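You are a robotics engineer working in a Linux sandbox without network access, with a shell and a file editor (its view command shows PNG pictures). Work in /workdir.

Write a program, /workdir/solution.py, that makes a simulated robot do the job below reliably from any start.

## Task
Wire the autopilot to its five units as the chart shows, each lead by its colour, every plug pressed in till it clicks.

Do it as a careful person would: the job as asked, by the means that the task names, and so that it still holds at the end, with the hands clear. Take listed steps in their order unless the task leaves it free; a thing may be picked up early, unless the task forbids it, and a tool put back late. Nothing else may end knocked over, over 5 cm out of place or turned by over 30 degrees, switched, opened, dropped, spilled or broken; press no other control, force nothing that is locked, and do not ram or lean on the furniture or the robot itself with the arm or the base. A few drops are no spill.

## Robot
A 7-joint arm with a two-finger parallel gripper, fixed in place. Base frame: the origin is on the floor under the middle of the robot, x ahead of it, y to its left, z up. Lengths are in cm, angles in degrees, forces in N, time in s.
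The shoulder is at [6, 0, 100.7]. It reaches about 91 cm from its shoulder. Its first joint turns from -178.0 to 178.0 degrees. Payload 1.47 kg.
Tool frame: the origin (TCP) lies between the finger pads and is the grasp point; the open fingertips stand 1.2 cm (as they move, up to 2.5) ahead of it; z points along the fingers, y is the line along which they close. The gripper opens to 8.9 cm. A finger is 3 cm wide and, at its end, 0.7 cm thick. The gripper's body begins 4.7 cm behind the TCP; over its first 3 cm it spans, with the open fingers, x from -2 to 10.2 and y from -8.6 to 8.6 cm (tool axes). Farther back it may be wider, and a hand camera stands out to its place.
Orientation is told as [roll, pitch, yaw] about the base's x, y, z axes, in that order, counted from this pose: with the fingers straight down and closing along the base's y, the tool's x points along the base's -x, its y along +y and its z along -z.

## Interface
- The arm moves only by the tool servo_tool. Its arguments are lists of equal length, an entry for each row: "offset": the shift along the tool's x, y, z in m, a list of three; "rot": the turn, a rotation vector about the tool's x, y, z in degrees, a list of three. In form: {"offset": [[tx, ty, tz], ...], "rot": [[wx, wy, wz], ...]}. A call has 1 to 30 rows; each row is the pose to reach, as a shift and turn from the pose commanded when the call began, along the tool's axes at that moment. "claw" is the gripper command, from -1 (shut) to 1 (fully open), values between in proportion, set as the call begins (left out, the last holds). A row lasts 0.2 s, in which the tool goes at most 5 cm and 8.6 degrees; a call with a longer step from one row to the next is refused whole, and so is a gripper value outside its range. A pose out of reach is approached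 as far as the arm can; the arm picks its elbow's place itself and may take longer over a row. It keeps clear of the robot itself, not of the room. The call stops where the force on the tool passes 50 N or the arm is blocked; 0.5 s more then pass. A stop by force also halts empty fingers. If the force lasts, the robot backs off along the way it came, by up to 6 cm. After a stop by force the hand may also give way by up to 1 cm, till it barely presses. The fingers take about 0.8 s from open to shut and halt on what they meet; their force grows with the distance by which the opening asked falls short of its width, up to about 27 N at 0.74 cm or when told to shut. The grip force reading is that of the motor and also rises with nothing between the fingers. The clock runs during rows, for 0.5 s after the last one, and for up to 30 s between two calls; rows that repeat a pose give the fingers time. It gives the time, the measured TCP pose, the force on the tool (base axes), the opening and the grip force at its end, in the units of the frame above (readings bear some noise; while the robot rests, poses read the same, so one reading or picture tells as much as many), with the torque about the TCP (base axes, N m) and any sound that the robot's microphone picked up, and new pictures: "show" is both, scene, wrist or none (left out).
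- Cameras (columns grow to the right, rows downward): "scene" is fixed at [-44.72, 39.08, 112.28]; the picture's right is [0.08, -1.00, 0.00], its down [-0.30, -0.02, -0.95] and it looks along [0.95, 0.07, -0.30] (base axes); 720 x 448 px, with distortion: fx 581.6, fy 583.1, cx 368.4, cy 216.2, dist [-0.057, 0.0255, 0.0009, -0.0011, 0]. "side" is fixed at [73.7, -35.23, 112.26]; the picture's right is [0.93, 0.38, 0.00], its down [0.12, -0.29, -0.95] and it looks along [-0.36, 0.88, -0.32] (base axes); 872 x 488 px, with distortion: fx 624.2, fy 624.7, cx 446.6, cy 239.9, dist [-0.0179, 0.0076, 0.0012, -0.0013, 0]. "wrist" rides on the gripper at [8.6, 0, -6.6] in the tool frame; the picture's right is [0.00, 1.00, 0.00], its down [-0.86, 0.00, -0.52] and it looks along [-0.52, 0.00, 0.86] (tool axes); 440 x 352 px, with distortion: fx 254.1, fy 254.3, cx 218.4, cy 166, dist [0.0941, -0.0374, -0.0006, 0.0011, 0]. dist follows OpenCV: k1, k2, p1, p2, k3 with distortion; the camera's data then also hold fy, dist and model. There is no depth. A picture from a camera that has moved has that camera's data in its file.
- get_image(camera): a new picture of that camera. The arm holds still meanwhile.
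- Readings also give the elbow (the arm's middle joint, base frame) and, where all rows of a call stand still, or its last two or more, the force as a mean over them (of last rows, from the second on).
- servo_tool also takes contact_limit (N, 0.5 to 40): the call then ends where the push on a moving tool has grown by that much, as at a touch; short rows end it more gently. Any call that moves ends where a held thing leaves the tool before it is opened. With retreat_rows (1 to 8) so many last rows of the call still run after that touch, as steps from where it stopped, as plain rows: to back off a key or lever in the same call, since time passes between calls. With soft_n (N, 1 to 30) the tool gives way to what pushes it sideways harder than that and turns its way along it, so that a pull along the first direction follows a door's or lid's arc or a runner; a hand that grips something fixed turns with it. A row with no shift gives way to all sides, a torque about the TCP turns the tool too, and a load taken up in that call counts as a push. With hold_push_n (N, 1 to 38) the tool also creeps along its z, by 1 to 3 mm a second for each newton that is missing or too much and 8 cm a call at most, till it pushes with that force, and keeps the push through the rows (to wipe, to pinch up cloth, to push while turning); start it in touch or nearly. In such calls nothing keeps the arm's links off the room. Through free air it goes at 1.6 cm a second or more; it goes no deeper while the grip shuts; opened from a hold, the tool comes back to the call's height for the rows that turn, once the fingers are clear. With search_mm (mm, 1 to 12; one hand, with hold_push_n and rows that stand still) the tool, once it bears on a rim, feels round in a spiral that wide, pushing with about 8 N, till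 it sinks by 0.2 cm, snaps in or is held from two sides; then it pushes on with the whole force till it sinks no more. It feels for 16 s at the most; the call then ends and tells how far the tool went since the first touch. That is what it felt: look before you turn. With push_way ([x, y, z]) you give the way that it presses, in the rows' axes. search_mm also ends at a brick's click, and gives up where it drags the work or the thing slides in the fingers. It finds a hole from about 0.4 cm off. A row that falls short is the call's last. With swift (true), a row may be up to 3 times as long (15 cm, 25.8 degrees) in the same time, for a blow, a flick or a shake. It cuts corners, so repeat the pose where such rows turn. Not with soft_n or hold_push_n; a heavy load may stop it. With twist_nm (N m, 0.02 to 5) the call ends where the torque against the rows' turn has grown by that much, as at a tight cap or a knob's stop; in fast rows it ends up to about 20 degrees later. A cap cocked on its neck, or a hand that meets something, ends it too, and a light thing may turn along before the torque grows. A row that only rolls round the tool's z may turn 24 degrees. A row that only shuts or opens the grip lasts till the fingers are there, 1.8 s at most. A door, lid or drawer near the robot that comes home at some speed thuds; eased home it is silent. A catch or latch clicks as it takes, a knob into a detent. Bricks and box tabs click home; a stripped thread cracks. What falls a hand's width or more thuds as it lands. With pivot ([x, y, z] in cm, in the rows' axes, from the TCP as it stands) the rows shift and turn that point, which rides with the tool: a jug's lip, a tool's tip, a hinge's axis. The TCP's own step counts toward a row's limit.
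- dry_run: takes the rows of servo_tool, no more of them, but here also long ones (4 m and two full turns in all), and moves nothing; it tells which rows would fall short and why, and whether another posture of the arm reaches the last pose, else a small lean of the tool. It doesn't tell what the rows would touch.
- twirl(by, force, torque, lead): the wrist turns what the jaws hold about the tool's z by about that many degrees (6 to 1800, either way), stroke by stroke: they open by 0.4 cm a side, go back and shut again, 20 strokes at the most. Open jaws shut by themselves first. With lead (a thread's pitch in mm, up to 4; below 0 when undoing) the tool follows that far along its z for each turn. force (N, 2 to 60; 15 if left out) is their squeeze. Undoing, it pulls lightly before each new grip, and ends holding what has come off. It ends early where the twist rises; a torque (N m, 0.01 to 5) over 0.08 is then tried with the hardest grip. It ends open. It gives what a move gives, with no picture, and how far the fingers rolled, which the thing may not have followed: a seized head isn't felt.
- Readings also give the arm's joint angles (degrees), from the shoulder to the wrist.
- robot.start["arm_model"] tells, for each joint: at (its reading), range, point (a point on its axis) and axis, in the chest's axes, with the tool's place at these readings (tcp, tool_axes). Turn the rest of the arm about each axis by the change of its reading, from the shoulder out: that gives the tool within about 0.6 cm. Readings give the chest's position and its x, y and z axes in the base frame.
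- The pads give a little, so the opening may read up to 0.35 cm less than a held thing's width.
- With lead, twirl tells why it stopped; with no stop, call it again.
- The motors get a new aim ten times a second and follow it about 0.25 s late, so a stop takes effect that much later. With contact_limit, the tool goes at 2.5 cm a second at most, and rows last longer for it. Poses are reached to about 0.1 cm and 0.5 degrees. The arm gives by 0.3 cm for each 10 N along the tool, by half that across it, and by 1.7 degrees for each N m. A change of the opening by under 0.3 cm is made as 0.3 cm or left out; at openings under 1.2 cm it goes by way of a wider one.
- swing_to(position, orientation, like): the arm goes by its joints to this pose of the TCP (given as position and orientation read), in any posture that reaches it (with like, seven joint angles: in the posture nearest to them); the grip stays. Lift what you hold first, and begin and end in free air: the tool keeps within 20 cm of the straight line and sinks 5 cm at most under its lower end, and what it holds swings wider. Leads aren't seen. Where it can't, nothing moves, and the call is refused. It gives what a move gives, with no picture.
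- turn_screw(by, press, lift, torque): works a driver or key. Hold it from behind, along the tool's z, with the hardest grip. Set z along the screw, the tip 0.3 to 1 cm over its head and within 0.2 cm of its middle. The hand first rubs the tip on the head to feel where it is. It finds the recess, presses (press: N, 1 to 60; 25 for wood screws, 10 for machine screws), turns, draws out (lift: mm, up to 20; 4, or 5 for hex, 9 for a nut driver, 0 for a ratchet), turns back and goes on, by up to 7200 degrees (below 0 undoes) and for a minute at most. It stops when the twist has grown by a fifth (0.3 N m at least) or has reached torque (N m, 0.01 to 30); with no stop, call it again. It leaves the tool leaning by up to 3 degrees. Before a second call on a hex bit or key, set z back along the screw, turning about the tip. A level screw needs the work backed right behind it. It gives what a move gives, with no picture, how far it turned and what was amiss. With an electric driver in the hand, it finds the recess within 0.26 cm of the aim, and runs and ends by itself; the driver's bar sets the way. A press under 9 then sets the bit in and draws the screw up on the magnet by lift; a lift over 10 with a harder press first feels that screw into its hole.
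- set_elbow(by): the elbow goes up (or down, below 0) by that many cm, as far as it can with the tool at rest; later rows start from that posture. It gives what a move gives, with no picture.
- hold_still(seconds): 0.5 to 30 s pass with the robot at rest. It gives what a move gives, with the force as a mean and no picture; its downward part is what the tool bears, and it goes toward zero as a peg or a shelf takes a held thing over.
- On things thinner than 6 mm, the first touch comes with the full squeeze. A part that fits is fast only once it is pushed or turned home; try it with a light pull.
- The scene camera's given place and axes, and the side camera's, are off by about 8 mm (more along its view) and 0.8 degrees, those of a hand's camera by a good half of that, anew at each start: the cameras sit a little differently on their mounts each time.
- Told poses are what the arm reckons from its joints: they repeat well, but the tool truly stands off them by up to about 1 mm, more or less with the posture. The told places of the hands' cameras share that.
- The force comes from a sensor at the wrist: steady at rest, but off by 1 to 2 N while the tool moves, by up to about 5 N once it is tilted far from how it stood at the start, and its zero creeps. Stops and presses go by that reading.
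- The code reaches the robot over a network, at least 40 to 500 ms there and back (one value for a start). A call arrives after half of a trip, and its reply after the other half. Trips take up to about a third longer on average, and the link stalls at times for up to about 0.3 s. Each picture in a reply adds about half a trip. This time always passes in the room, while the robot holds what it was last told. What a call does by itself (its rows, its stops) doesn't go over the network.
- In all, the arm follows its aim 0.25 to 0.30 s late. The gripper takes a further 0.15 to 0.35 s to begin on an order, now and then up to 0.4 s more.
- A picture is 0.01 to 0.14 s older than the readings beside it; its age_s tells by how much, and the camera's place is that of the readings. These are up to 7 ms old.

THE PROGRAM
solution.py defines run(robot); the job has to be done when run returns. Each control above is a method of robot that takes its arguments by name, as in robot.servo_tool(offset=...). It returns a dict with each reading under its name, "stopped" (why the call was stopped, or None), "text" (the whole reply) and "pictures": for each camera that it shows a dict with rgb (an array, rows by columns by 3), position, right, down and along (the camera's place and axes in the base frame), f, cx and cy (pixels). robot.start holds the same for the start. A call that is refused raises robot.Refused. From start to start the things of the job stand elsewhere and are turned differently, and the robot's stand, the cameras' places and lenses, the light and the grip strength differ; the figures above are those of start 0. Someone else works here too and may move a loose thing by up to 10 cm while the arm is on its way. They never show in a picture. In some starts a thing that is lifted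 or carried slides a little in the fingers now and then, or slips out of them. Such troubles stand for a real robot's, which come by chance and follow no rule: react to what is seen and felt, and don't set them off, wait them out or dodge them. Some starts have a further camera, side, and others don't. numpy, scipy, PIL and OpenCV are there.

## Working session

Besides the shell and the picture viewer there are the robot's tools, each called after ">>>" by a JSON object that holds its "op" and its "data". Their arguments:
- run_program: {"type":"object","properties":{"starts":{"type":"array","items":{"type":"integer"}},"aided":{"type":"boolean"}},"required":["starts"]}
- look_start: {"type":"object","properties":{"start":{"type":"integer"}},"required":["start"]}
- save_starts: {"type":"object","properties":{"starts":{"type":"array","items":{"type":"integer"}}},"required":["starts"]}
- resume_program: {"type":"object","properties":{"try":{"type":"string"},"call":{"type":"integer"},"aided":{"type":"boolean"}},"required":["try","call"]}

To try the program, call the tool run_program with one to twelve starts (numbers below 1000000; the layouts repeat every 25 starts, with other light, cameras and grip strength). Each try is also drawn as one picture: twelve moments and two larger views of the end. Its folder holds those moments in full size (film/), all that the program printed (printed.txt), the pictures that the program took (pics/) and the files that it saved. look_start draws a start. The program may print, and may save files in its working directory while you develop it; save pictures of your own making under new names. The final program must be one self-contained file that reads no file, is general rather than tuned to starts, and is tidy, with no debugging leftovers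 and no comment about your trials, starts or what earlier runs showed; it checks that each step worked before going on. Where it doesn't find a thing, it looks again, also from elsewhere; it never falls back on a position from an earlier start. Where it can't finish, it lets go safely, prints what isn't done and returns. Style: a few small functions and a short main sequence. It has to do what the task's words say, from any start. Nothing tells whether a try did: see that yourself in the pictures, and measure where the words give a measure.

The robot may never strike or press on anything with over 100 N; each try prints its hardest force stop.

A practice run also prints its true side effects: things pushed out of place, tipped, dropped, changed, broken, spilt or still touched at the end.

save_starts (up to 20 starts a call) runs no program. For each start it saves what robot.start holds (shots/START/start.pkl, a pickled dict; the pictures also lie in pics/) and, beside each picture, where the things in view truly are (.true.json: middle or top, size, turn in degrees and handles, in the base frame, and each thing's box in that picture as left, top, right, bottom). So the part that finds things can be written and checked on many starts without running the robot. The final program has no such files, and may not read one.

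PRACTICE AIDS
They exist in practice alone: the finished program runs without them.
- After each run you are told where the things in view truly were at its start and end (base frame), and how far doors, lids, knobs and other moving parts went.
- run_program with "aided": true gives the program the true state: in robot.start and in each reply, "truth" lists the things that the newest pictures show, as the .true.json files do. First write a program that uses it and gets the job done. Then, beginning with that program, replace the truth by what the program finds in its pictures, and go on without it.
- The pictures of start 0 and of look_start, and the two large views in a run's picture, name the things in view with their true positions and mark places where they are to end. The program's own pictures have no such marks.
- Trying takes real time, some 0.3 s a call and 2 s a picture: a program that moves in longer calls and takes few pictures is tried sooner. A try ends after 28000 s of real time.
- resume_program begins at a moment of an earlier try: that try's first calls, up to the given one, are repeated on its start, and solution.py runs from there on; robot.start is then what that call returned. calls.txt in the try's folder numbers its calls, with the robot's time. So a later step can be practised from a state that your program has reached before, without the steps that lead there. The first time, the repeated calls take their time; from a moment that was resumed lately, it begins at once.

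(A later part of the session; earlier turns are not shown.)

View /workdir/dev/v.png

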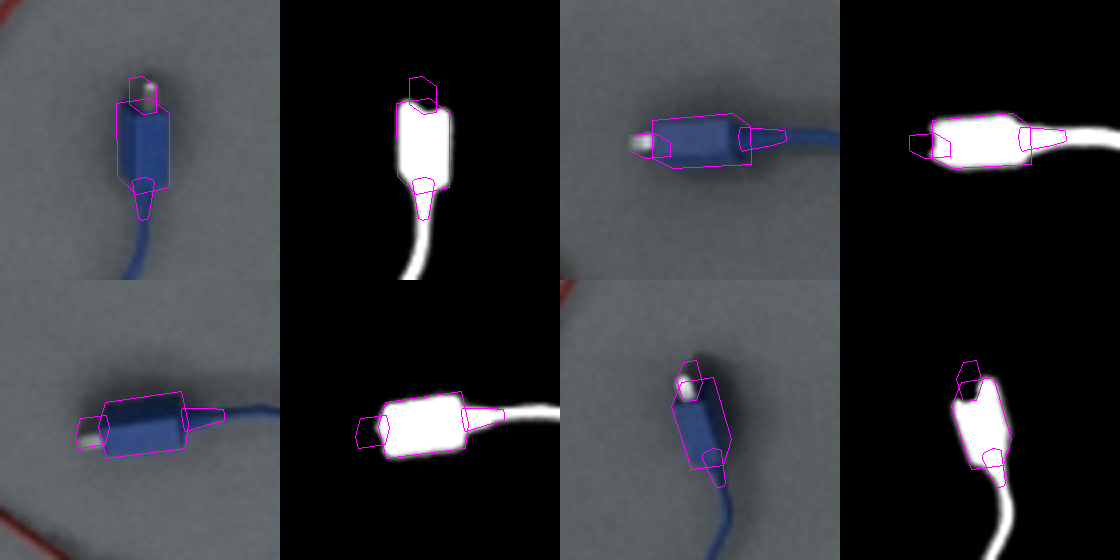

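```bash
cd /workdir && wc -l src/*.py && cat src/a_base.py src/b_kin.py src/c_world.py src/d_arm.py
```

```text
  111 src/a_base.py
  118 src/b_kin.py
  110 src/c_world.py
  109 src/d_arm.py
  202 src/e_see.py
  212 src/f_leads.py
  226 src/g_plan.py
  264 src/h_act.py
 1352 total
"""Wires the autopilot to its five units: looks, picks up each plug and presses it in till it clicks.

Lengths are in cm and angles in degrees. Poses are 4 x 4 matrices in the base frame.
The board's frame lies on the table under the autopilot, x to the right, y away from the robot.
A plug's frame lies in its front face, z along the pin, y along the wide side.
"""
from collections import namedtuple
from contextlib import suppress
from functools import cached_property
from itertools import product

import cv2
import numpy as np
from scipy import ndimage
from scipy.optimize import least_squares, linear_sum_assignment
from scipy.spatial import cKDTree
from scipy.spatial.transform import Rotation
from scipy.special import ndtr
import pickle, time  #D
np.set_printoptions(precision=2, suppress=True, linewidth=200)  #D
LOG = []  #D
import builtins  #D
def print(*a, **k):  #D
    with open('dbg.txt', 'a') as f: builtins.print(*a, file=f, **k)  #D

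# ---------------------------------------------------------------- the parts

# sockets: the unit's and the autopilot's; hole and body: width, and thickness or 0 if round;
# line: the ends of the lead's line on the chart.
Link = namedtuple('Link', 'name sockets hole body pin line')
LINKS = (
    Link('GPS', ((-15, 4.7, 2.8), (-4.2, 2.3, 3.2)), (1.3, .55), (1.7, 1.2), .9, ((-15.8, 17.3), (-4.5, 14.6))),
    Link('RADIO', ((0, 8.5, 3.2), (0, 2.3, 3.2)), (1.25, .85), (1.7, 1.2), 1.3, ((0, 21.8), (0, 14.6))),
    Link('HEIGHT', ((15, 4.7, 3.2), (4.2, 2.3, 3.2)), (.42, 0), (1.2, 0), 1.4, ((15.8, 17.4), (4.4, 14.6))),
    Link('PWR', ((-15, -3.3, 3.), (-4.2, -2.3, 3.2)), (.62, 0), (1.2, 0), 1., ((-15.8, 7.9), (-4.5, 9.1))),
    Link('BUZZER', ((15, -3.3, 2.8), (4.2, -2.3, 3.2)), (.42, 0), (1.2, 0), 1.4, ((15.8, 8.1), (4.4, 9.1))),
)
# The plate, the autopilot and the units: x from, x to, y from, y to, height.
CASES = ((-19.2, 19.2, -7, 11.8, .6), (-6.3, 6.3, -4.5, 4.6, 3.2), (-3.7, 3.7, 6.2, 10, 3.2),
         (-17.8, -12.2, 1.4, 7.2, 2.8), (12.2, 17.8, 1.9, 6.8, 3.2),
         (-17.8, -12.2, -5.8, -1.2, 3.), (12.2, 17.8, -5.8, -1.4, 2.8))
BODY, RELIEF = 2.6, .9
CHART_WIDTH, CHART_HEIGHT, CHART_LEAN = 42, 30.5, 18
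BENCH_HEIGHT = 73
REGION = 22  # half the width of what one survey takes in
FACE_CLEAR = .3  # how far the pads stay behind a plug's face
APPROACH, HOVER = 4, .9  # the last straight way to a plug, and of a pin to its socket
GIVE = .5  # how much the hand gives along the fingers, as a share of how much across them
RELEASE = 1.3  # how far the jaws open to let go
TETHER = 20  # how far apart a lead's strain reliefs may get
STANDING = -.75  # a plug whose pin points down more steeply than this stands
LEVEL = np.array([2000, .3, 3, .3, 2000, 2000])  # how firmly a fit holds a level plug's shifts and turns
# Shares of red, green and blue, with the plate's beige taken as grey.
CHROMA = {'red': (.57, .21, .22), 'yellow': (.455, .395, .15), 'green': (.21, .475, .315),
          'blue': (.17, .275, .555), 'white': (.31, .325, .365), 'paper orange': (.43, .335, .235)}
COLOURS = ('red', 'yellow', 'green', 'blue', 'white')
UP = np.array([0, 0, 1.])


class Trouble(Exception):
    """A step did not work."""


# ---------------------------------------------------------------- poses

def unit(v):
    return v / np.linalg.norm(v, axis=-1, keepdims=True)


def norm(v):
    return np.linalg.norm(v, axis=-1)


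def heading(angle):
    return np.array([np.cos(np.radians(angle)), np.sin(np.radians(angle)), 0])


def pose(place=(0, 0, 0), axes=np.eye(3)):
    out = np.eye(4)
    out[:3, :3], out[:3, 3] = axes, place
    return out


def turn(x=0, y=0, z=0):
    return pose(axes=Rotation.from_rotvec([x, y, z], degrees=True).as_matrix())


def aimed(place, z, x):
    """The pose at place with this z axis and its x axis as near to x as can be."""
    z = unit(np.asarray(z, float))
    y = unit(np.cross(z, x))
    return pose(place, np.c_[np.cross(y, z), y, z])


def raised(frame, height):
    return pose(UP * height) @ frame


def carry(frame, points):
    """Points given in a frame, or in each of a stack of frames, seen from outside."""
    points = np.asarray(points, float)
    if frame.ndim == 2:
        return points @ frame[:3, :3].T + frame[:3, 3]
    return points @ np.swapaxes(frame[:, :3, :3], 1, 2) + frame[:, None, :3, 3]


def grid(*axes):
    return np.stack(np.meshgrid(*axes, indexing='ij'), -1).reshape(-1, len(axes)).astype(float)


inv = np.linalg.inv


# ---------------------------------------------------------------- the arm's build

SHOULDER, MAST = np.array([6, 0, 100.7]), np.array([-10, 17.])
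UPPER, FORE, HAND = np.array([5.25, 0, 29.3]), np.array([-7.75, 0, 34.25]), np.array([-7.6, 0, 24.7])
LOW, HIGH = np.array([-175, -116, -175, -3, -175, -95, -175]), np.array([175, 118, 175, 181, 175, 178, 175])
JOINT_WEIGHT = np.array([.6, 1.5, .6, 1.5, .7, 1, .5])
DOWN = turn(y=180)
MOUNT = aimed((8.6, 0, -6.6), (-.517, 0, .856), (0, 1, 0))
TIP, WIDE = 2.5, 8.87
# The hand's bulk behind the fingers, as balls: x, y, z, radius.
BULK = np.array([(0, y, z, r) for y in (-2.4, 0, 2.4) for z, r in ((-7.5, 2.9), (-10.5, 3.5), (-13.5, 3.7))]
                + [(-4.2, y, z, 1.9) for y in (-1.5, 1.5) for z in (-9.2, -11.3)]
                + [(9.1, 0, -8.5, 2.1), (6.3, 0, -10.8, 1.2), (0, 0, -18, 5), (0, 0, -24, 6)])
# One finger with its levers, y counted from the pad.
FINGER = np.array([(x, y, z, 0) for x in (-1.5, -.5, .5, 1.5) for y in (0, .7) for z in (TIP, 1.7, .8, -.4, -1.7)]
                  + [(x, 1.25, z, 0) for x in (-.85, .85) for z in (1.5, .3, -.9)]
                  + [(0, .8, -2.3, 1.4), (0, 2.3, -3.4, 1.5), (0, 3.6, -4.3, 1.6), (0, 3.2, -6.3, 1.6)])


def finger(width, side):
    return (FINGER + [0, width / 2, -1.3 * excess((width - 2) / (WIDE - 2)), 0]) * [1, side, 1, 1]


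def hand_balls(width):
    return np.vstack([finger(width, 1), finger(width, -1), BULK])


def spin(angles, axis):
    return Rotation.from_rotvec(np.outer(angles, np.eye(3)[axis])).as_matrix()


def forward(postures):
    """The tool's poses, the elbows and the wrists of a stack of postures."""
    q = np.radians(np.atleast_2d(postures)).T
    upper = spin(q[0], 2) @ spin(q[1], 1) @ spin(q[2], 2)
    fore = upper @ spin(q[3], 1)
    hand = fore @ spin(q[4], 2) @ spin(q[5], 1)
    elbow = SHOULDER + upper @ UPPER
    wrist = elbow + fore @ FORE
    tools = np.tile(np.eye(4), (len(hand), 1, 1))
    tools[:, :3, :3], tools[:, :3, 3] = hand @ spin(q[6] + np.pi, 2), wrist + hand @ HAND
    return tools, elbow, wrist


def inverse(tool):
    """The postures that reach a pose, found in closed form for each angle of the last joint."""
    q7 = np.radians(np.arange(-170, 170.1, 2.5))
    hand = tool[:3, :3] @ spin(-q7 - np.pi, 2)
    reach = tool[:3, 3] - hand @ HAND - SHOULDER
    bend = (norm(reach) ** 2 - UPPER @ UPPER - FORE @ FORE) / (2 * norm(UPPER) * norm(FORE))
    q7, hand, reach, bend = (v[abs(bend) < 1] for v in (q7, hand, reach, bend))
    if not len(q7):
        return np.zeros((0, 7))
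    q4 = np.arccos(bend) + np.arctan2(UPPER[0], UPPER[2]) - np.arctan2(FORE[0], FORE[2])
    elbow = spin(q4, 1)
    w, w0 = unit(reach), unit(UPPER + elbow @ FORE)
    n0 = np.cross([0, 1., 0], w0)
    along = (hand[:, :, 1] * w).sum(1)
    across = hand[:, :, 1] - along[:, None] * w + 1e-9
    cos = -(elbow[:, :, 2] * w0).sum(1) * along / ((elbow[:, :, 2] * n0).sum(1) * norm(across))
    sin = np.sqrt(np.maximum(1 - cos ** 2, 0))
    found = []
    for swivel, flip in product((1, -1), (1, -1)):
        n = cos[:, None] * unit(across) + swivel * sin[:, None] * np.cross(w, unit(across))
        upper = np.stack([n, np.cross(w, n), w], -1) @ np.stack([n0, np.cross(w0, n0), w0], -2)
        rest = np.swapaxes(upper @ elbow, 1, 2) @ hand
        found.append(np.c_[np.arctan2(flip * upper[:, 1, 2], flip * upper[:, 0, 2]),
                           flip * np.arccos(np.clip(upper[:, 2, 2], -1, 1)),
                           np.arctan2(flip * upper[:, 2, 1], -flip * upper[:, 2, 0]), q4,
                           np.arctan2(-rest[:, 0, 1], rest[:, 1, 1]),
                           np.arctan2(-rest[:, 2, 0], rest[:, 2, 2]), q7][abs(cos) < 1])
    found = np.degrees(np.vstack(found))
    return found[((found > LOW + 4) & (found < HIGH - 4)).all(1)]


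def excess(value):
    return np.maximum(value, 0) ** 2


def strain(postures):
    """How awkward postures are: near the mast, the robot's own body or a joint's end, or with a low elbow."""
    q = np.atleast_2d(postures)
    _, elbow, wrist = forward(q)
    upper_end = SHOULDER + spin(np.radians(q[:, 0]), 2) @ spin(np.radians(q[:, 1]), 1) @ UP * UPPER[2]
    mast = np.min([norm(p[:, :2] - MAST) for p in (upper_end, elbow, (elbow + wrist) / 2, wrist)], 0)
    return (.3 * excess(17 - mast) + .03 * excess(116 - elbow[:, 2]) + .1 * excess(88 - wrist[:, 2])
            + .03 * excess(q[:, 3] - 150) + .02 * excess(38 - q[:, 3]) + .004 * excess(15 - abs(q[:, 5]))
            + .01 * excess(abs(q[:, [0, 4, 6]]) - [140, 150, 155]).sum(1) + .001 * excess(abs(q[:, 2]) - 55)
            + .02 * excess(-70 - q[:, 5]) + .02 * excess(q[:, 5] - 140) + .0005 * excess(abs(q[:, 4]) - 80))


def lean_and_twist(tool):
    """A pose's turn, split into the lean of the fingers and the heading of the camera's side."""
    z = tool[:3, 2]
    axis = np.cross(z, UP) + 1e-12
    lean = unit(axis) * np.arctan2(norm(axis), -z[2])
    x = Rotation.from_rotvec(-lean).as_matrix() @ tool[:3, 0]
    return lean, np.degrees(np.arctan2(x[1], x[0]))


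def between(first, last, long_way=False):
    """Closely spaced poses from one pose to another, twisting the short or the long way round."""
    (lean0, twist0), (lean1, twist1) = lean_and_twist(first), lean_and_twist(last)
    twist = (twist1 - twist0 + 180) % 360 - 180
    twist -= 360 * np.sign(twist) * long_way
    shift = last[:3, 3] - first[:3, 3]
    steps = int(max(norm(shift) / 2.5, np.hypot(np.degrees(norm(lean1 - lean0)), twist) / 7.5)) + 1
    return [pose(first[:3, 3] + f * shift, Rotation.from_rotvec(lean0 + f * (lean1 - lean0)).as_matrix())
            @ turn(z=twist0 + f * twist - 180) @ DOWN for f in np.arange(1, steps + 1) / steps]


def through(stops, long_way=False):
    """Closely spaced poses through several stops; the largest twist may go the long way round."""
    legs = list(zip(stops, stops[1:]))
    main = np.argmax([abs((lean_and_twist(a)[1] - lean_and_twist(b)[1] + 180) % 360 - 180) for a, b in legs])
    return [tool for index, leg in enumerate(legs) for tool in between(*leg, long_way and index == main)]


# ---------------------------------------------------------------- what is known of the room

class World:
    """The board, the chart, the seated plugs and the leads, as last seen."""

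    def __init__(self, board):
        self.board, self.chart = board, None
        self.front = np.degrees(np.arctan2(-board[1, 1], -board[0, 1]))
        self.colour = {}
        self.seated = set()
        self.leads = {link: np.zeros((0, 3)) for link in LINKS}
        self.loose = {link: [] for link in LINKS}
        self.expected, self.standing = {}, {}

    def socket(self, link, end):
        return carry(self.board, link.sockets[end])

    def home(self, link, end, lean=0):
        """A plug's pose in its socket."""
        return aimed(self.socket(link, end), -UP, heading(self.front + lean))

    def seats(self, link):
        return [self.home(link, end) for end in (0, 1) if (link, end) in self.seated]

    def open_end(self, link):
        return next((end for end in (0, 1) if (link, end) not in self.seated), None)

    def unfinished(self):
        return [link for link in LINKS if self.open_end(link) is not None]

    def height(self, points):
        return points[..., 2] - self.board[2, 3]

    def solids(self):
        """Boxes, each as the pose of its middle and its half sizes."""
        boxes = [(self.board @ pose(((x0 + x1) / 2, (y0 + y1) / 2, 0)), ((x1 - x0) / 2, (y1 - y0) / 2, top))
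                 for x0, x1, y0, y1, top in CASES]
        boxes += [(self.board @ pose(link.sockets[end]), (link.body[0] / 2, .6, BODY + RELIEF))
                  for link, end in self.seated]
        if self.chart is None:
            return boxes + [(self.board @ pose((0, 36, 0)), (40, 20, CHART_HEIGHT))]
        return boxes + [(self.chart @ pose((0, 8, CHART_HEIGHT / 2)), (CHART_WIDTH / 2, 8, CHART_HEIGHT / 2))]

    def gap(self, points):
        """The distance from points to the nearest solid thing on the table."""
        gaps = []
        for frame, half in self.solids():
            out = abs(carry(inv(frame), points)) - half
            gaps.append(norm(np.maximum(out, 0)) + np.minimum(out.max(-1), 0))
        return np.min(gaps, 0)

    def hand_room(self, tools, width):
        """The least room round the hand at each pose, short of the margin that its bulk needs."""
        balls = hand_balls(width)
        points = carry(np.reshape(tools, (-1, 4, 4)), balls[:, :3])
        return (np.minimum(self.gap(points), self.height(points)) - balls[:, 3] - .5 * (balls[:, 3] > 0)).min(1)

    def arm_room(self, postures):
        """The least room round the forearm in each posture."""
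        _, elbow, wrist = forward(postures)
        points = np.stack([elbow + f * (wrist - elbow) for f in (.3, .65, 1)], 1)
        return np.minimum(self.gap(points), self.height(points)).min(1) - 8

    def ease(self, tool):
        """The strain of the best posture for a pose."""
        options = inverse(tool)
        return (strain(options) + excess(1 - self.arm_room(options))).min() if len(options) else np.inf

    def cords(self, but=None):
        return np.vstack([points for link, points in self.leads.items() if link is not but])

    def lofty(self, postures, floor):
        """Whether each posture is clear of everything, with the whole hand this high over the table."""
        tools, balls = forward(postures)[0], hand_balls(WIDE)[::3]
        points = carry(tools, balls[:, :3])
        low = (self.height(points) - balls[:, 3]).min(1)
        room = (cKDTree(np.vstack([self.cords(), -UP])).query(points)[0] - balls[:, 3]).min(1)
        return (low > floor) & (np.minimum(self.hand_room(tools, WIDE), room) > 2) & (self.arm_room(postures) > 1)


def postures_along(world, tools, start=None):
    """The easiest run of postures through the poses and its cost, or None."""
    last, cost, trail = None if start is None else start[None], np.zeros(1), []
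    for tool in tools:
        options = inverse(tool)
        if not len(options):
            return None
        load = strain(options) + excess(1 - world.arm_room(options))
        keep = load < load.min() + 25
        options, load = options[keep], load[keep]
        if last is None:
            links, cost = np.zeros(len(options), int), load
        else:
            steps = .006 * (((options[:, None] - last) * JOINT_WEIGHT) ** 2).sum(2) + cost
            links, cost = steps.argmin(1), steps.min(1) + .2 * load
        trail.append((options, links))
        last = options
    cost += load
    run, index = [], cost.argmin()
    for options, links in trail[::-1]:
        run.insert(0, options[index])
        index = links[index]
    run = np.array(run if start is None else [start] + run)
    places = forward(run)[0][:, :3, 3]
    stray = norm(forward((run[1:] + run[:-1]) / 2)[0][:, :3, 3] - (places[1:] + places[:-1]) / 2)
    if stray.max() > 2 or world.arm_room(run).min() < -1:
        return None
    return run[-len(tools):], cost.min()


# ---------------------------------------------------------------- moving

class Arm:
    """The robot's controls in terms of poses, with its last readings."""

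    def __init__(self, robot):
        self.robot, self.random = robot, np.random.default_rng(0)
        self.mount_fix, self.tint, self.grip = np.eye(4), np.ones(3), None
        self.note(robot.start)

    def note(self, reply, aim=None):
        if reply.get('heard') and 'snap' not in str(reply['heard']): print('   HEARD', reply['heard'], reply['clock'])  #D
        self.reply, self.joints, self.width = reply, np.array(reply['joint angles'], float), reply['width']
        self.tool = pose(reply['position'], Rotation.from_euler('xyz', reply['orientation'], True).as_matrix()) @ DOWN
        lost = aim is None or reply['stopped'] or norm(aim[:3, 3] - self.tool[:3, 3]) > .7
        self.aim = self.tool if lost else aim
        return reply

    def servo(self, tools, **options):
        rows = inv(self.aim) @ np.array(tools)
        return self.note(self.robot.servo_tool(
            offset=(rows[:, :3, 3] / 100).tolist(),
            rot=Rotation.from_matrix(rows[:, :3, :3]).as_rotvec(degrees=True).tolist(), **options), tools[-1])

    def slide(self, tool, **options):
        """A short straight move; tells whether it got there."""
        return not self.servo(between(self.aim, tool) + [tool], **options)['stopped']

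    def jaws(self, width):
        self.servo([self.aim] * 6, claw=float(2 * width / WIDE - 1))

    def swing(self, posture):
        tool = forward(posture)[0][0]
        angles = Rotation.from_matrix((tool @ DOWN)[:3, :3]).as_euler('xyz', True)
        reply = self.robot.swing_to(position=tool[:3, 3].tolist(), orientation=angles.tolist(), like=posture.tolist())
        if self.note(reply, tool)['stopped']:
            raise Trouble('the arm was stopped: ' + str(reply['stopped']))

    def follow(self, postures):
        """Goes through a run of postures in as few swings as keep the tool on its way."""
        run = np.vstack([self.joints, postures])
        tools, at = forward(run)[0], 0
        marks = carry(tools, [(0, 0, TIP), (8, 0, -8)])
        while at < len(run) - 1:
            to = at + 1
            while to + 1 < len(run):
                line = forward(np.linspace(run[at], run[to + 1], to + 2 - at))[0]
                if norm(carry(line, [(0, 0, TIP), (8, 0, -8)]) - marks[at:to + 2]).max() > 1.2:
                    break
                to += 1
            try:
                self.swing(run[to])
            except self.robot.Refused:
                print('   refused', run[at].round(), run[to].round())  #D
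                if self.servo(between(self.aim, tools[at + 1]) + list(tools[at + 2:to + 1]))['stopped']:
                    raise Trouble('the arm was stopped')
            at = to
            if TRACE[0]: self.trace()  #D

    def trace(self):  #D
        r = self.robot.get_image(camera='scene'); B = inv(DBG[0].board)  #D
        print('      trace', carry(B, (self.tool @ self.grip.held)[:3, 3]).round(), [(carry(B, t['centre']).round().tolist(), t.get('tilt')) for t in r.get('truth') or [] if t['name'] == TRACE[0] + ' plug'])  #D
    def travel(self, world, goal, floor=16):
        """Goes to a posture high over everything, by way of another if the direct way is not clear."""
        for attempt in range(400):
            way = np.linspace(self.joints, goal, 24)
            if attempt:
                via = (self.joints + goal) / 2 + self.random.normal(0, min(5 + attempt / 4, 50), 7) / JOINT_WEIGHT / 2
                via = np.clip(via, LOW + 8, HIGH - 8)
                way = np.vstack([np.linspace(self.joints, via, 13), np.linspace(via, goal, 12)[1:]])
            ends = world.height(forward(way[[0, -1]])[0][:, :3, 3]).min()
            if not world.lofty(way[2:-2], min(floor, ends - 4.5)).all():
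                continue
            if strain(way).max() > strain(way[[0, -1]]).max() + 15 + attempt / 8:
                continue
            try:
                for leg in ([way[12], goal] if attempt else [goal]):
                    pieces = int(abs((leg - self.joints) * JOINT_WEIGHT).max() / 45) + 1
                    for posture in np.linspace(self.joints, leg, pieces + 1)[1:]:
                        self.swing(posture)
                return
            except self.robot.Refused:
                print('   travel refused', self.joints.round(), posture.round())  #D
        raise Trouble('no free way for the arm')

    def look(self):
        """A picture from the hand's camera, once the arm is at rest."""
        self.note(self.robot.hold_still(seconds=.5), self.aim)
        reply = self.robot.get_image(camera='wrist')
        LOG.append(dict(pic=reply['pictures']['wrist'], tool=self.tool, width=self.width, truth=reply.get('truth'), tag=TAG[0]))  #D
        return View(reply['pictures']['wrist'], self)

    def look_at(self, world, target, side, slant, distance, floor=17):
        """A picture of the target from this side and this far off the plumb line, or None if out of reach."""
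        back = heading(side) * np.sin(np.radians(slant)) + UP * np.cos(np.radians(slant))
        camera = aimed(target + distance * back, -back, heading(side + 90))
        options = np.vstack([inverse(camera @ turn(z=roll) @ inv(MOUNT))[::2] for roll in range(0, 360, 20)])
        if not len(options):
            return None
        cost = strain(options) + norm((options - self.joints) * JOINT_WEIGHT) / 30
        options = options[np.argsort(cost)[:(cost < 15).sum()]]
        for some in np.array_split(options, len(options) // 40 + 1):
            if len(some) and (clear := world.lofty(some, floor)).any():
                self.travel(world, some[clear][0])
                return self.look()
        return None
TAG = ['']; TRACE = [None, 0]  #D
```

```bash
cd /workdir && cat src/e_see.py src/f_leads.py
```

```text
# ---------------------------------------------------------------- pictures

class View:
    """A picture from the hand's camera and where it was taken."""

    def __init__(self, picture, arm):
        self.arm, self.rgb = arm, picture['rgb']
        self.told = pose(picture['position'], np.c_[picture['right'], picture['down'], picture['along']])
        self.focal = np.array([picture['f'], picture['fy']])
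        self.centre, self.lens = np.array([picture['cx'], picture['cy']]), np.array(picture['dist'], float)
        self.tool, self.width, self.masks = arm.tool, arm.width, {}

    @property
    def camera(self):
        return self.told @ self.arm.mount_fix

    def pixels(self, points):
        seen = carry(inv(self.camera), points)
        x, y = np.moveaxis(np.clip(seen[..., :2] / np.maximum(seen[..., 2:], .5), -1.4, 1.4), -1, 0)
        k1, k2, p1, p2 = self.lens[:4]
        r = x * x + y * y
        k = 1 + k1 * r + k2 * r * r
        return np.stack([x * k + 2 * p1 * x * y + p2 * (r + 2 * x * x),
                         y * k + 2 * p2 * x * y + p1 * (r + 2 * y * y)], -1) * self.focal + self.centre

    def rays(self, pixels):
        flat = cv2.undistortPoints(((pixels - self.centre) / self.focal).reshape(-1, 1, 2), np.eye(3), self.lens)
        return unit(np.c_[flat[:, 0], np.ones(len(flat))]) @ self.camera[:3, :3].T

    def on_level(self, pixels, z):
        rays, eye = self.rays(pixels), self.camera[:3, 3]
        return eye + rays * ((z - eye[2]) / rays[:, 2:])

    def read(self, image, points, outside=0.):
        """The image's values where the points show."""
        column, row = np.moveaxis(self.pixels(points), -1, 0)
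        return ndimage.map_coordinates(image, [row, column], order=1, cval=outside, output=np.float32)

    def beside(self, things):
        """1 where the picture shows none of these things, each given by its corners."""
        image = np.ones(self.rgb.shape[:2], np.uint8)
        for corners in things:
            cv2.fillConvexPoly(image, cv2.convexHull(self.pixels(corners).astype(np.int32)), 0)
        return image

    @cached_property
    def free(self):
        """1 where the fingers do not hide the room."""
        parts = [part for side in (1, -1) for part in np.split(finger(self.width, side), [-4])]
        star = np.vstack([np.eye(3), -np.eye(3)])[:, None]
        return self.beside(carry(self.tool, part[:, :3] + (part[:, 3:] + .45) * star).reshape(-1, 3) for part in parts)

    def mask(self, colour):
        """How much of this colour each pixel holds, from 0 to 1."""
        if colour not in self.masks:
            light = cv2.GaussianBlur(self.rgb / self.arm.tint, (0, 0), .5)
            total, grey = light.sum(2, keepdims=True), np.array(CHROMA['white'])
            tinge = (light - total * grey) / (total + .12)
            if colour == 'white':
                level = (light / grey).min(2) / 3
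                around = cv2.medianBlur(np.uint8(np.clip(120 * level, 0, 255)), 61) / 120
                share = np.clip((level / np.maximum(around, .55) - 1.03) / .3, 0, 1)
                share *= np.clip((.04 - norm(cv2.blur(tinge, (3, 3)))) / .015, 0, 1)
            else:
                full = CHROMA[colour] - grey
                amount = tinge @ full / (full @ full)
                stray = norm(tinge - amount[..., None] * full) / norm(full)
                share = np.clip((amount - .2) / .5, 0, 1) * np.clip((.13 + .17 * amount - stray) / .08, 0, 1)
            self.masks[colour] = share.astype(np.float32)
        return self.masks[colour]


# ---------------------------------------------------------------- the board and the chart

def guess_boards(view, table):
    """Board poses for the orange patches that have the autopilot's size."""
    orange = cv2.inRange(cv2.cvtColor(view.rgb, cv2.COLOR_RGB2HSV), (7, 150, 50), (19, 255, 255))
    _, labels, stats, _ = cv2.connectedComponentsWithStats(orange)
    for index in 1 + np.argsort(-stats[1:, 4])[:3]:
        points = view.on_level(np.argwhere(labels == index)[:, ::-1], table + 2.8)
        (x, y), size, angle = cv2.minAreaRect(points[:, :2].astype(np.float32))
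        if 11 < max(size) < 16.5 and 7.5 < min(size) < 13:
            away = np.degrees(np.arctan2(y - SHOULDER[1], x - SHOULDER[0]))
            angle += 90 * (size[0] < size[1])
            yield pose((x, y, table)) @ turn(z=away - 90 + (angle - away) % 180 - 90)


def find_hole(view, frame, hole, reach):
    """The pixel of a socket's hole near the frame's origin: a dark patch with a rim. None if not plain."""
    fine, wide, deep = 30, hole[0], hole[1] or hole[0]
    a, b, n = int((wide / 2 + .35) * fine), int((deep / 2 + .35) * fine), int(reach * fine)
    x, y = abs(np.mgrid[-a:a + 1, -b:b + 1]) / fine
    edge = np.maximum(x - wide / 2, y - deep / 2) if hole[1] else np.hypot(x, y) - wide / 2
    blur = .55 * norm(frame[:3, 3] - view.camera[:3, 3]) / view.focal[0]
    basis = np.linalg.qr(np.c_[np.ones(edge.size), ndtr(-edge / blur).ravel(), ndtr((.07 - edge) / blur).ravel()])[0]
    patch = carry(frame, grid(np.arange(-a - n, a + n + 1), np.arange(-b - n, b + n + 1), [0]) / fine)
    fitted = total = 0
    for channel in np.moveaxis(view.rgb, -1, 0):
        flat = view.read(channel, patch).reshape(2 * (a + n) + 1, -1)
        flat -= flat.mean()
        parts = [cv2.matchTemplate(flat, k.reshape(edge.shape).astype(np.float32), cv2.TM_CCORR) for k in basis.T]
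        fitted += parts[1] ** 2 + parts[2] ** 2
        total += cv2.matchTemplate(flat * flat, np.ones(edge.shape, np.float32), cv2.TM_CCORR) - parts[0] ** 2
    score = fitted / (total + 12 * edge.size)
    i, j = np.unravel_index(score.argmax(), score.shape)
    if score[i, j] < .6 or not (0 < i < 2 * n and 0 < j < 2 * n):
        return None
    peak = [.5 * (s[0] - s[2]) / (s[0] - 2 * s[1] + s[2]) for s in (score[i - 1:i + 2, j], score[i, j - 1:j + 2])]
    return view.pixels(carry(frame, np.array([i - n + peak[0], j - n + peak[1], 0]) / fine))


def adjust(arm, board, views, reach):
    """Fits the board's pose and the camera's true seat on the hand to the holes seen."""
    holes = [(view, socket, find_hole(view, board @ pose(socket), link.hole, reach))
             for view in views for link in LINKS for socket in link.sockets
             if view.read(view.free, carry(board, [socket]))[0] > .99]
    holes = [hole for hole in holes if hole[2] is not None]
    if len(holes) < 16:
        raise Trouble('the sockets were not found')

    def errors(v):
        arm.mount_fix = pose(v[:3]) @ turn(*v[3:6])
        moved = board @ pose(v[6:9]) @ turn(z=v[9])
        return np.concatenate([view.pixels(carry(moved, socket)) - pixel for view, socket, pixel in holes] + [v[:6] / 3])

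    fit = least_squares(errors, np.zeros(10), loss='cauchy', f_scale=2.5 * reach).x
    return board @ pose(fit[6:9]) @ turn(z=fit[9]), np.median(abs(errors(fit)))


def measure_board(arm, guess):
    """Looks at the board from several sides and returns its exact pose."""
    world = World(guess)
    shots = ((0, 0, 8, 28), (0, 0, 35, 21), (-10, -70, 30, 21), (-10, 20, 10, 20), (-6, 80, 35, 22),
             (10, 70, 30, 21), (10, -20, 10, 20), (6, -80, 35, 22))
    views = [arm.look_at(world, carry(guess, (x, 0, 3)), world.front + side, slant, distance, 7)
             for x, side, slant, distance in shots]
    views = [view for view in views if view]
    places = [seen[:3, 3] for view in views for seen in guess_boards(view, guess[2, 3])]
    guess = pose(np.median(places + [guess[:3, 3]], 0), guess[:3, :3])
    for reach in (1.8, .8, .3):
        guess, error = adjust(arm, guess, views, reach)
    if error > .6:
        raise Trouble('the sockets do not match the board')
    plate = carry(guess, grid((-10.5, -9, 9, 10.5), np.arange(-4, 11), [.6]))
    shades = np.vstack([np.stack([view.read(c, plate, np.nan) for c in np.moveaxis(view.rgb, -1, 0)], 1) for view in views])
    arm.tint = np.nanmedian(shades, 0)
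    print('board', len(views), error.round(2), arm.tint, guess[:3, 3])  #D
    return guess


def find_board(arm):
    """Sweeps the hand's camera over the bench till the board is found."""
    for bearing in (45, 75, 15, 105, -15, 45):
        try:
            arm.swing(np.array([bearing, -10, 0, 110, 0, 62, 0.]))
        except arm.robot.Refused:
            continue
        for guess in guess_boards(arm.look(), BENCH_HEIGHT):
            try:
                return World(measure_board(arm, guess))
            except Trouble as trouble:
                print('board', trouble)  #D
                arm.mount_fix = np.eye(4)
    raise Trouble('the board was not found')


def fit_chart(world, view):
    """The chart's pose, how well its drawing matches, and how much of each colour each of its lines holds."""
    def on_face(points):
        return np.c_[np.array(points)[:, 0], np.zeros(len(points)), np.array(points)[:, 1]]

    rim = np.array([p for p in grid(*[np.linspace(-1, 1, 7)] * 2) if abs(p).max() == 1])
    inside, outside = (on_face(rim * (np.array([6.8, 5.8]) + margin) + (0, 12)) for margin in (-.5, .5))
    lines = [on_face(np.linspace(*link.line, 8)) for link in LINKS]
    orange = view.mask('paper orange')
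    inked = np.max([view.mask(colour) for colour in COLOURS[:4]], 0) * (1 - orange)
    best = np.array([0, 22, 0.])
    for step, count in ((1.3, 15), (.5, 4), (.2, 4)):
        tries = best + grid(*[np.arange(-count, count + 1)] * 3) * step * (1, .7, 1.5)
        faces = np.tile(np.eye(4), (len(tries), 1, 1))
        faces[:, :3, :3], faces[:, :2, 3] = spin(np.radians(tries[:, 2]), 2), tries[:, :2]
        faces = world.board @ faces @ turn(x=-CHART_LEAN)
        score = sum(sign * view.read(cv2.GaussianBlur(image, (0, 0), 3 * step), carry(faces, points)).mean(1)
                    for sign, image, points in ((1, orange, inside), (-1, orange, outside), (1, inked, np.vstack(lines))))
        best, face = tries[score.argmax()], faces[score.argmax()]
    shares = [[view.read(view.mask(colour), carry(face, line)).mean() for colour in COLOURS] for line in lines]
    return face, score.max(), np.array(shares)


def read_chart(arm, world):
    """Finds where the chart stands and which colour it gives to each unit."""
    for x, side, distance in ((2, 0, 40), (-8, 25, 44), (12, -25, 44), (2, 0, 48)):
        view = arm.look_at(world, carry(world.board, (x, 22, 12)), world.front + side, 55, distance)
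        if view:
            face, score, shares = fit_chart(world, view)
            links, colours = linear_sum_assignment(-shares)
            if score > .8 and np.sort(shares[links, colours])[1] > .4:
                world.chart, world.colour = face, {link: COLOURS[c] for link, c in zip(LINKS, colours)}
                return
    raise Trouble('the chart could not be read')


# ---------------------------------------------------------------- the leads

def plug_parts(link, across):
    """The corners of a plug's body, of its strain relief with the start of the cord, and of its pin."""
    def ring(radius, z):
        return [(*(radius * heading(a))[:2], z) for a in range(0, 360, 30)]

    wide, thick = link.body
    if thick:
        body = grid((-.5, .5), (-.5, .5), (0, -1)) * (wide + thick - across, across, BODY)
        pin = grid((-.5, .5), (-.5, .5), (0, 1)) * (*np.roll(link.hole, int(across == wide)) - .08, link.pin)
    else:
        body = np.array(ring(wide / 2, 0) + ring(wide / 2, -BODY))
        pin = np.array(ring(link.hole[0] / 2 - .03, 0) + ring(link.hole[0] / 2 - .03, link.pin))
    return body, np.array(ring(.37, -BODY) + ring(.25, -BODY - RELIEF) + ring(.18, -BODY - RELIEF - .4)), pin


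class Outline:
    """Compares a plug's outline at any pose with the colour that the pictures show round one place."""

    def __init__(self, views, colour, link, middle, across=None):
        self.parts, self.windows = plug_parts(link, across or link.body[0]), []
        for view in views:
            size = view.focal[0] / carry(inv(view.camera), middle)[2]
            steps = np.arange(-int(3 * size), int(3 * size) + 1, 1 + int(size / 14))
            pixels = grid(steps, steps)
            pixels = (pixels[norm(pixels) < 3 * size] + view.pixels(middle)).astype(int)
            pixels = pixels[((pixels >= 0) & (pixels < view.rgb.shape[1::-1])).all(1)]
            pixels = pixels[view.free[pixels[:, 1], pixels[:, 0]] > 0]
            if len(pixels) > .35 * len(steps) ** 2:
                self.windows.append((view, np.float32(pixels), view.mask(colour)[pixels[:, 1], pixels[:, 0]], size))

    def distances(self, plug):
        """For each picture, how far each pixel lies outside the plug's outline, in cm."""
        for view, pixels, _, size in self.windows:
            nearest = []
            for part in self.parts:
                corners = cv2.convexHull(np.float32(view.pixels(carry(plug, part))))[:, 0]
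                normals = unit((np.roll(corners, -1, 0) - corners)[:, ::-1] * np.float32((1, -1)))
                nearest.append((normals @ pixels.T - (normals * corners).sum(1)[:, None]).max(0))
            outside = np.minimum(*nearest[:2])
            pin_in_front = (view.camera[:3, 3] - plug[:3, 3]) @ plug[:3, 2] > 0
            yield (np.maximum(outside, -nearest[2]) if pin_in_front else outside) / size

    def errors(self, plug, blur=.07):
        return np.concatenate([np.clip(.5 - outside / (3 * blur), 0, 1) - window[2]
                               for outside, window in zip(self.distances(plug), self.windows)])

    def match(self, plug):
        """Near 1 where the colour fills the outline and keeps inside it."""
        return np.mean([window[2][outside < -.08].sum() / max((outside < -.08).sum(), 1)
                        - window[2][abs(outside - .25) < .13].sum() / max((abs(outside - .25) < .13).sum(), 1)
                        for outside, window in zip(self.distances(plug), self.windows)])

    def fit(self, plug, stiffness, blurs=(.2, .07)):
        """The best pose near this one. stiffness: how firmly each of its shifts and turns is held."""
        def moved(v):
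            return plug @ pose(v[:3] - UP * BODY / 2) @ turn(*v[3:] * 30) @ pose(UP * BODY / 2)

        v = np.zeros(6)
        for blur in blurs:
            v = least_squares(lambda u: np.r_[self.errors(moved(u - 1), blur), (u - 1) * stiffness], v + 1,
                              diff_step=.01, max_nfev=10, xtol=2e-3, ftol=1e-4).x - 1
        return moved(v)


def carve(world, views, colour, centre):
    """The points round the centre that show this colour in every picture, and how strongly."""
    def agreed(points, spread):
        seen = np.array([view.read(np.where(telling, cv2.dilate(view.mask(colour), np.ones((spread,) * 2)), np.nan),
                                   points, np.nan) for view, telling in zip(views, tellings)])
        return np.where(np.isfinite(seen).sum(0) >= 3, np.nan_to_num(seen, nan=1).min(0), 0)

    paper = carry(world.chart, grid((-.52, .52), [0], (0, 1.02)) * (CHART_WIDTH, 0, CHART_HEIGHT))
    tellings = [view.free & view.beside([paper] * (colour == 'white')) for view in views]
    cells = carry(pose((*centre[:2], world.board[2, 3])), grid(*[np.arange(-REGION, REGION)] * 2, np.arange(19)) + .5)
    cells = cells[agreed(cells, 15) > .4]
    points = (cells[:, None] + grid(*[(-.375, -.125, .125, .375)] * 3)).reshape(-1, 3)
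    points = points[agreed(points, 3) > .4]
    points = points[world.gap(points) > np.where(world.height(points) > 7, .8, .2)]
    return points, agreed(points, 1)


def settled(world, outline, link, plug):
    """The plug laid exactly level on the table, if the pictures show it nearly so."""
    along, middle = unit(plug[:3, 2] * (1, 1, 0)), carry(plug, -UP * BODY / 2)
    if abs(plug[2, 2]) > .16 or abs(world.height(middle) - .75) > .4:
        return plug
    on_edge = bool(link.body[1]) and abs(plug[2, 1]) > .75
    middle[2] = world.board[2, 3] + (link.body[0] / 2 if on_edge else .6)
    level = outline.fit(aimed(middle + along * BODY / 2, along, UP), LEVEL, [.07]) if not on_edge else \
        outline.fit(aimed(middle + along * BODY / 2, along, np.cross(along, UP)), LEVEL[[1, 0, 2, 4, 3, 5]], [.07])
    return level if outline.match(level) > outline.match(plug) - .1 else plug


def best_fit(world, outline, link, middle):
    """The plug's pose round a place, tried from several beginnings and the other way round."""
    def misfit(plug):
        sunk = -world.height(carry(plug, np.vstack(outline.parts))).min()
        return norm(outline.errors(plug)) * (1 + excess(sunk - .15))

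    starts = [min((pose(middle) @ turn(z=yaw) @ turn(y=dip) @ aimed((1.1, 0, 0), (1, 0, 0), UP)
                   for yaw in range(0, 360, 20)), key=lambda plug: norm(outline.errors(plug, .2))) for dip in (0, 35, 75)]
    starts.append(starts[0] @ pose(-2.2 * UP) @ turn(x=180))
    rolls = (0, 60, 120) if link.body[1] else (0,)
    return min((outline.fit(start @ turn(z=roll), .3) for start in starts for roll in rolls), key=misfit)


def find_plugs(world, views, link, points, strength):
    """The poses of the lead's loose plugs, fitted to the thick places of its cloud."""
    if len(points) < 50:
        return []
    tree, plugs = cKDTree(points), []
    bulk = np.array([strength[near].sum() for near in tree.query_ball_point(points, .8)])
    bulk[world.height(points) > 7] = 0
    for seated in world.seated:
        bulk[norm(points - world.socket(*seated) - 1.3 * UP) < 1.9] = 0
    for _ in range(6):
        if bulk.max() < 55 or len(plugs) == 2 - len(world.seats(link)):
            break
        near = tree.query_ball_point(points[bulk.argmax()], 1.3)
        middle = np.average(points[near], 0, bulk[near] ** 2)
        bulk[norm(points - middle) < 1.7] = 0
        outline = Outline(views, world.colour[link], link, middle)
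        if len(outline.windows) < 3:
            continue
        plug = best_fit(world, outline, link, middle)
        FITS.append((link, 0, outline.match(plug), plug))  #D
        if outline.match(plug) > .62 and all(norm(plug[:3, 3] - other[:3, 3]) > 1 for other in plugs):
            plugs.append(settled(world, outline, link, plug))
            bulk[norm(points - carry(plug, -UP * 1.6)) < 2] = 0
    return plugs
FITS = []  #D


def cord_of(points, plugs):
    """The part of a cloud that hangs together with these plugs, with their true shape in place of their blur."""
    if not plugs or not len(points):
        return points
    bodies = carry(np.array(plugs), grid((-.3, .3), (-.5, 0, .5), np.arange(-BODY, .1, .2))).reshape(-1, 3)
    points = np.vstack([bodies, points])
    cells = np.int32(points - points.min(0))
    filled = np.zeros(cells.max(0) + 1, bool)
    filled[tuple(cells.T)] = True
    labels = ndimage.label(filled, np.ones((3, 3, 3)))[0][tuple(cells.T)]
    keep = np.isin(labels, labels[:len(bodies)]) & (cKDTree(bodies).query(points)[0] > 1.5)
    return np.vstack([bodies, points[keep]])


def edge_strength(view, link, plug):
    """How sharply the picture changes across the outline of a plug's body at this pose."""
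    corners = cv2.convexHull(np.float32(view.pixels(carry(plug, plug_parts(link, link.body[0])[0]))))[:, 0]
    sides = np.roll(corners, -1, 0) - corners
    places, normals = corners + np.linspace(.05, .95, 10)[:, None, None] * sides, unit(sides[:, ::-1] * (1, -1))
    inner, outer = (cv2.remap(view.rgb, np.float32(places + step * normals), None, cv2.INTER_LINEAR) / 255
                    for step in (-.9, .9))
    return np.average(np.sqrt(norm(inner - outer) / (norm(inner + outer) + .12)).mean(0), weights=norm(sides))


def check_seats(world, views):
    """Takes back each seated plug whose socket the pictures show open, or that they show lifted."""
    lifts = np.arange(-.3, 1.3, .1)
    for link, end in list(world.seated):
        home, socket = world.home(link, end), world.board @ pose(link.sockets[end])
        clear = [view for view in views if view.read(view.free, carry(home, [0 * UP, -4 * UP])).min() > .99]
        if len(clear) < 3:
            continue
        holes = sum(find_hole(view, socket, link.hole, .3) is not None for view in clear)
        edges = [np.mean([edge_strength(view, link, raised(home, lift)) for view in clear]) for lift in lifts]
        lift, there = lifts[np.argmax(edges)], max(edges) > .23
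        SEEN.append(f'{world.colour[link][0]}{end} {holes}/{lift:.1f}/{max(edges):.2f}')  #D
        if (lift > .25 if there else holes > 0):
            print('  UNSEATED', SEEN[-1])  #D
            world.seated.remove((link, end))
            world.expected[link], world.standing[link] = home[:3, 3], [raised(home, lift + .1)] * int(there)
SEEN = []  #D


def renew(world, views, centre):
    """Replaces what is known of the leads round a place by what these pictures show."""
    def unseen(points):
        inside = abs(points - centre)[:, :2].max(1) < REGION - 1
        return ~inside | (np.sum([view.read(view.free, points) > .9 for view in views], 0) < 3)

    check_seats(world, views)
    for link in LINKS:
        points, strength = carve(world, views, world.colour[link], centre)
        found = find_plugs(world, views, link, points, strength)
        kept = [plug for plug in world.loose[link] if unseen(carry(plug, [3 * UP, -5 * UP])).any()
                and all(norm(plug[:3, 3] - other[:3, 3]) > 1.5 for other in found)]
        world.loose[link] = (found + kept)[:2 - len(world.seats(link))]
        points = np.vstack([world.leads[link][unseen(world.leads[link])], points])
        world.leads[link] = cord_of(points, world.loose[link] + world.seats(link))


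def survey(arm, world, centre):
    """Looks at a place from four sides and renews what is known of the leads there."""
    views, first = [], arm.random.uniform(-25, 25) + world.front
    centre = np.array([*centre[:2], world.board[2, 3] + 2])
    for side in (0, 90, 180, 270, 45, 315, 135, 225):
        for slant in (30, 16) if len(views) < 4 else ():
            view = arm.look_at(world, centre, first + side, slant, 33)
            if view:
                views.append(view)
                break
    if len(views) >= 3:
        SEEN.clear(); LOG[-1]['centre'] = centre; LOG[-1]['n'] = len(views); LOG[-1]['before'] = snap(world)  #D
        renew(world, views, centre)
        if TAG[0] == 'done': print('   seats', *sorted(SEEN))  #D
    return views
```

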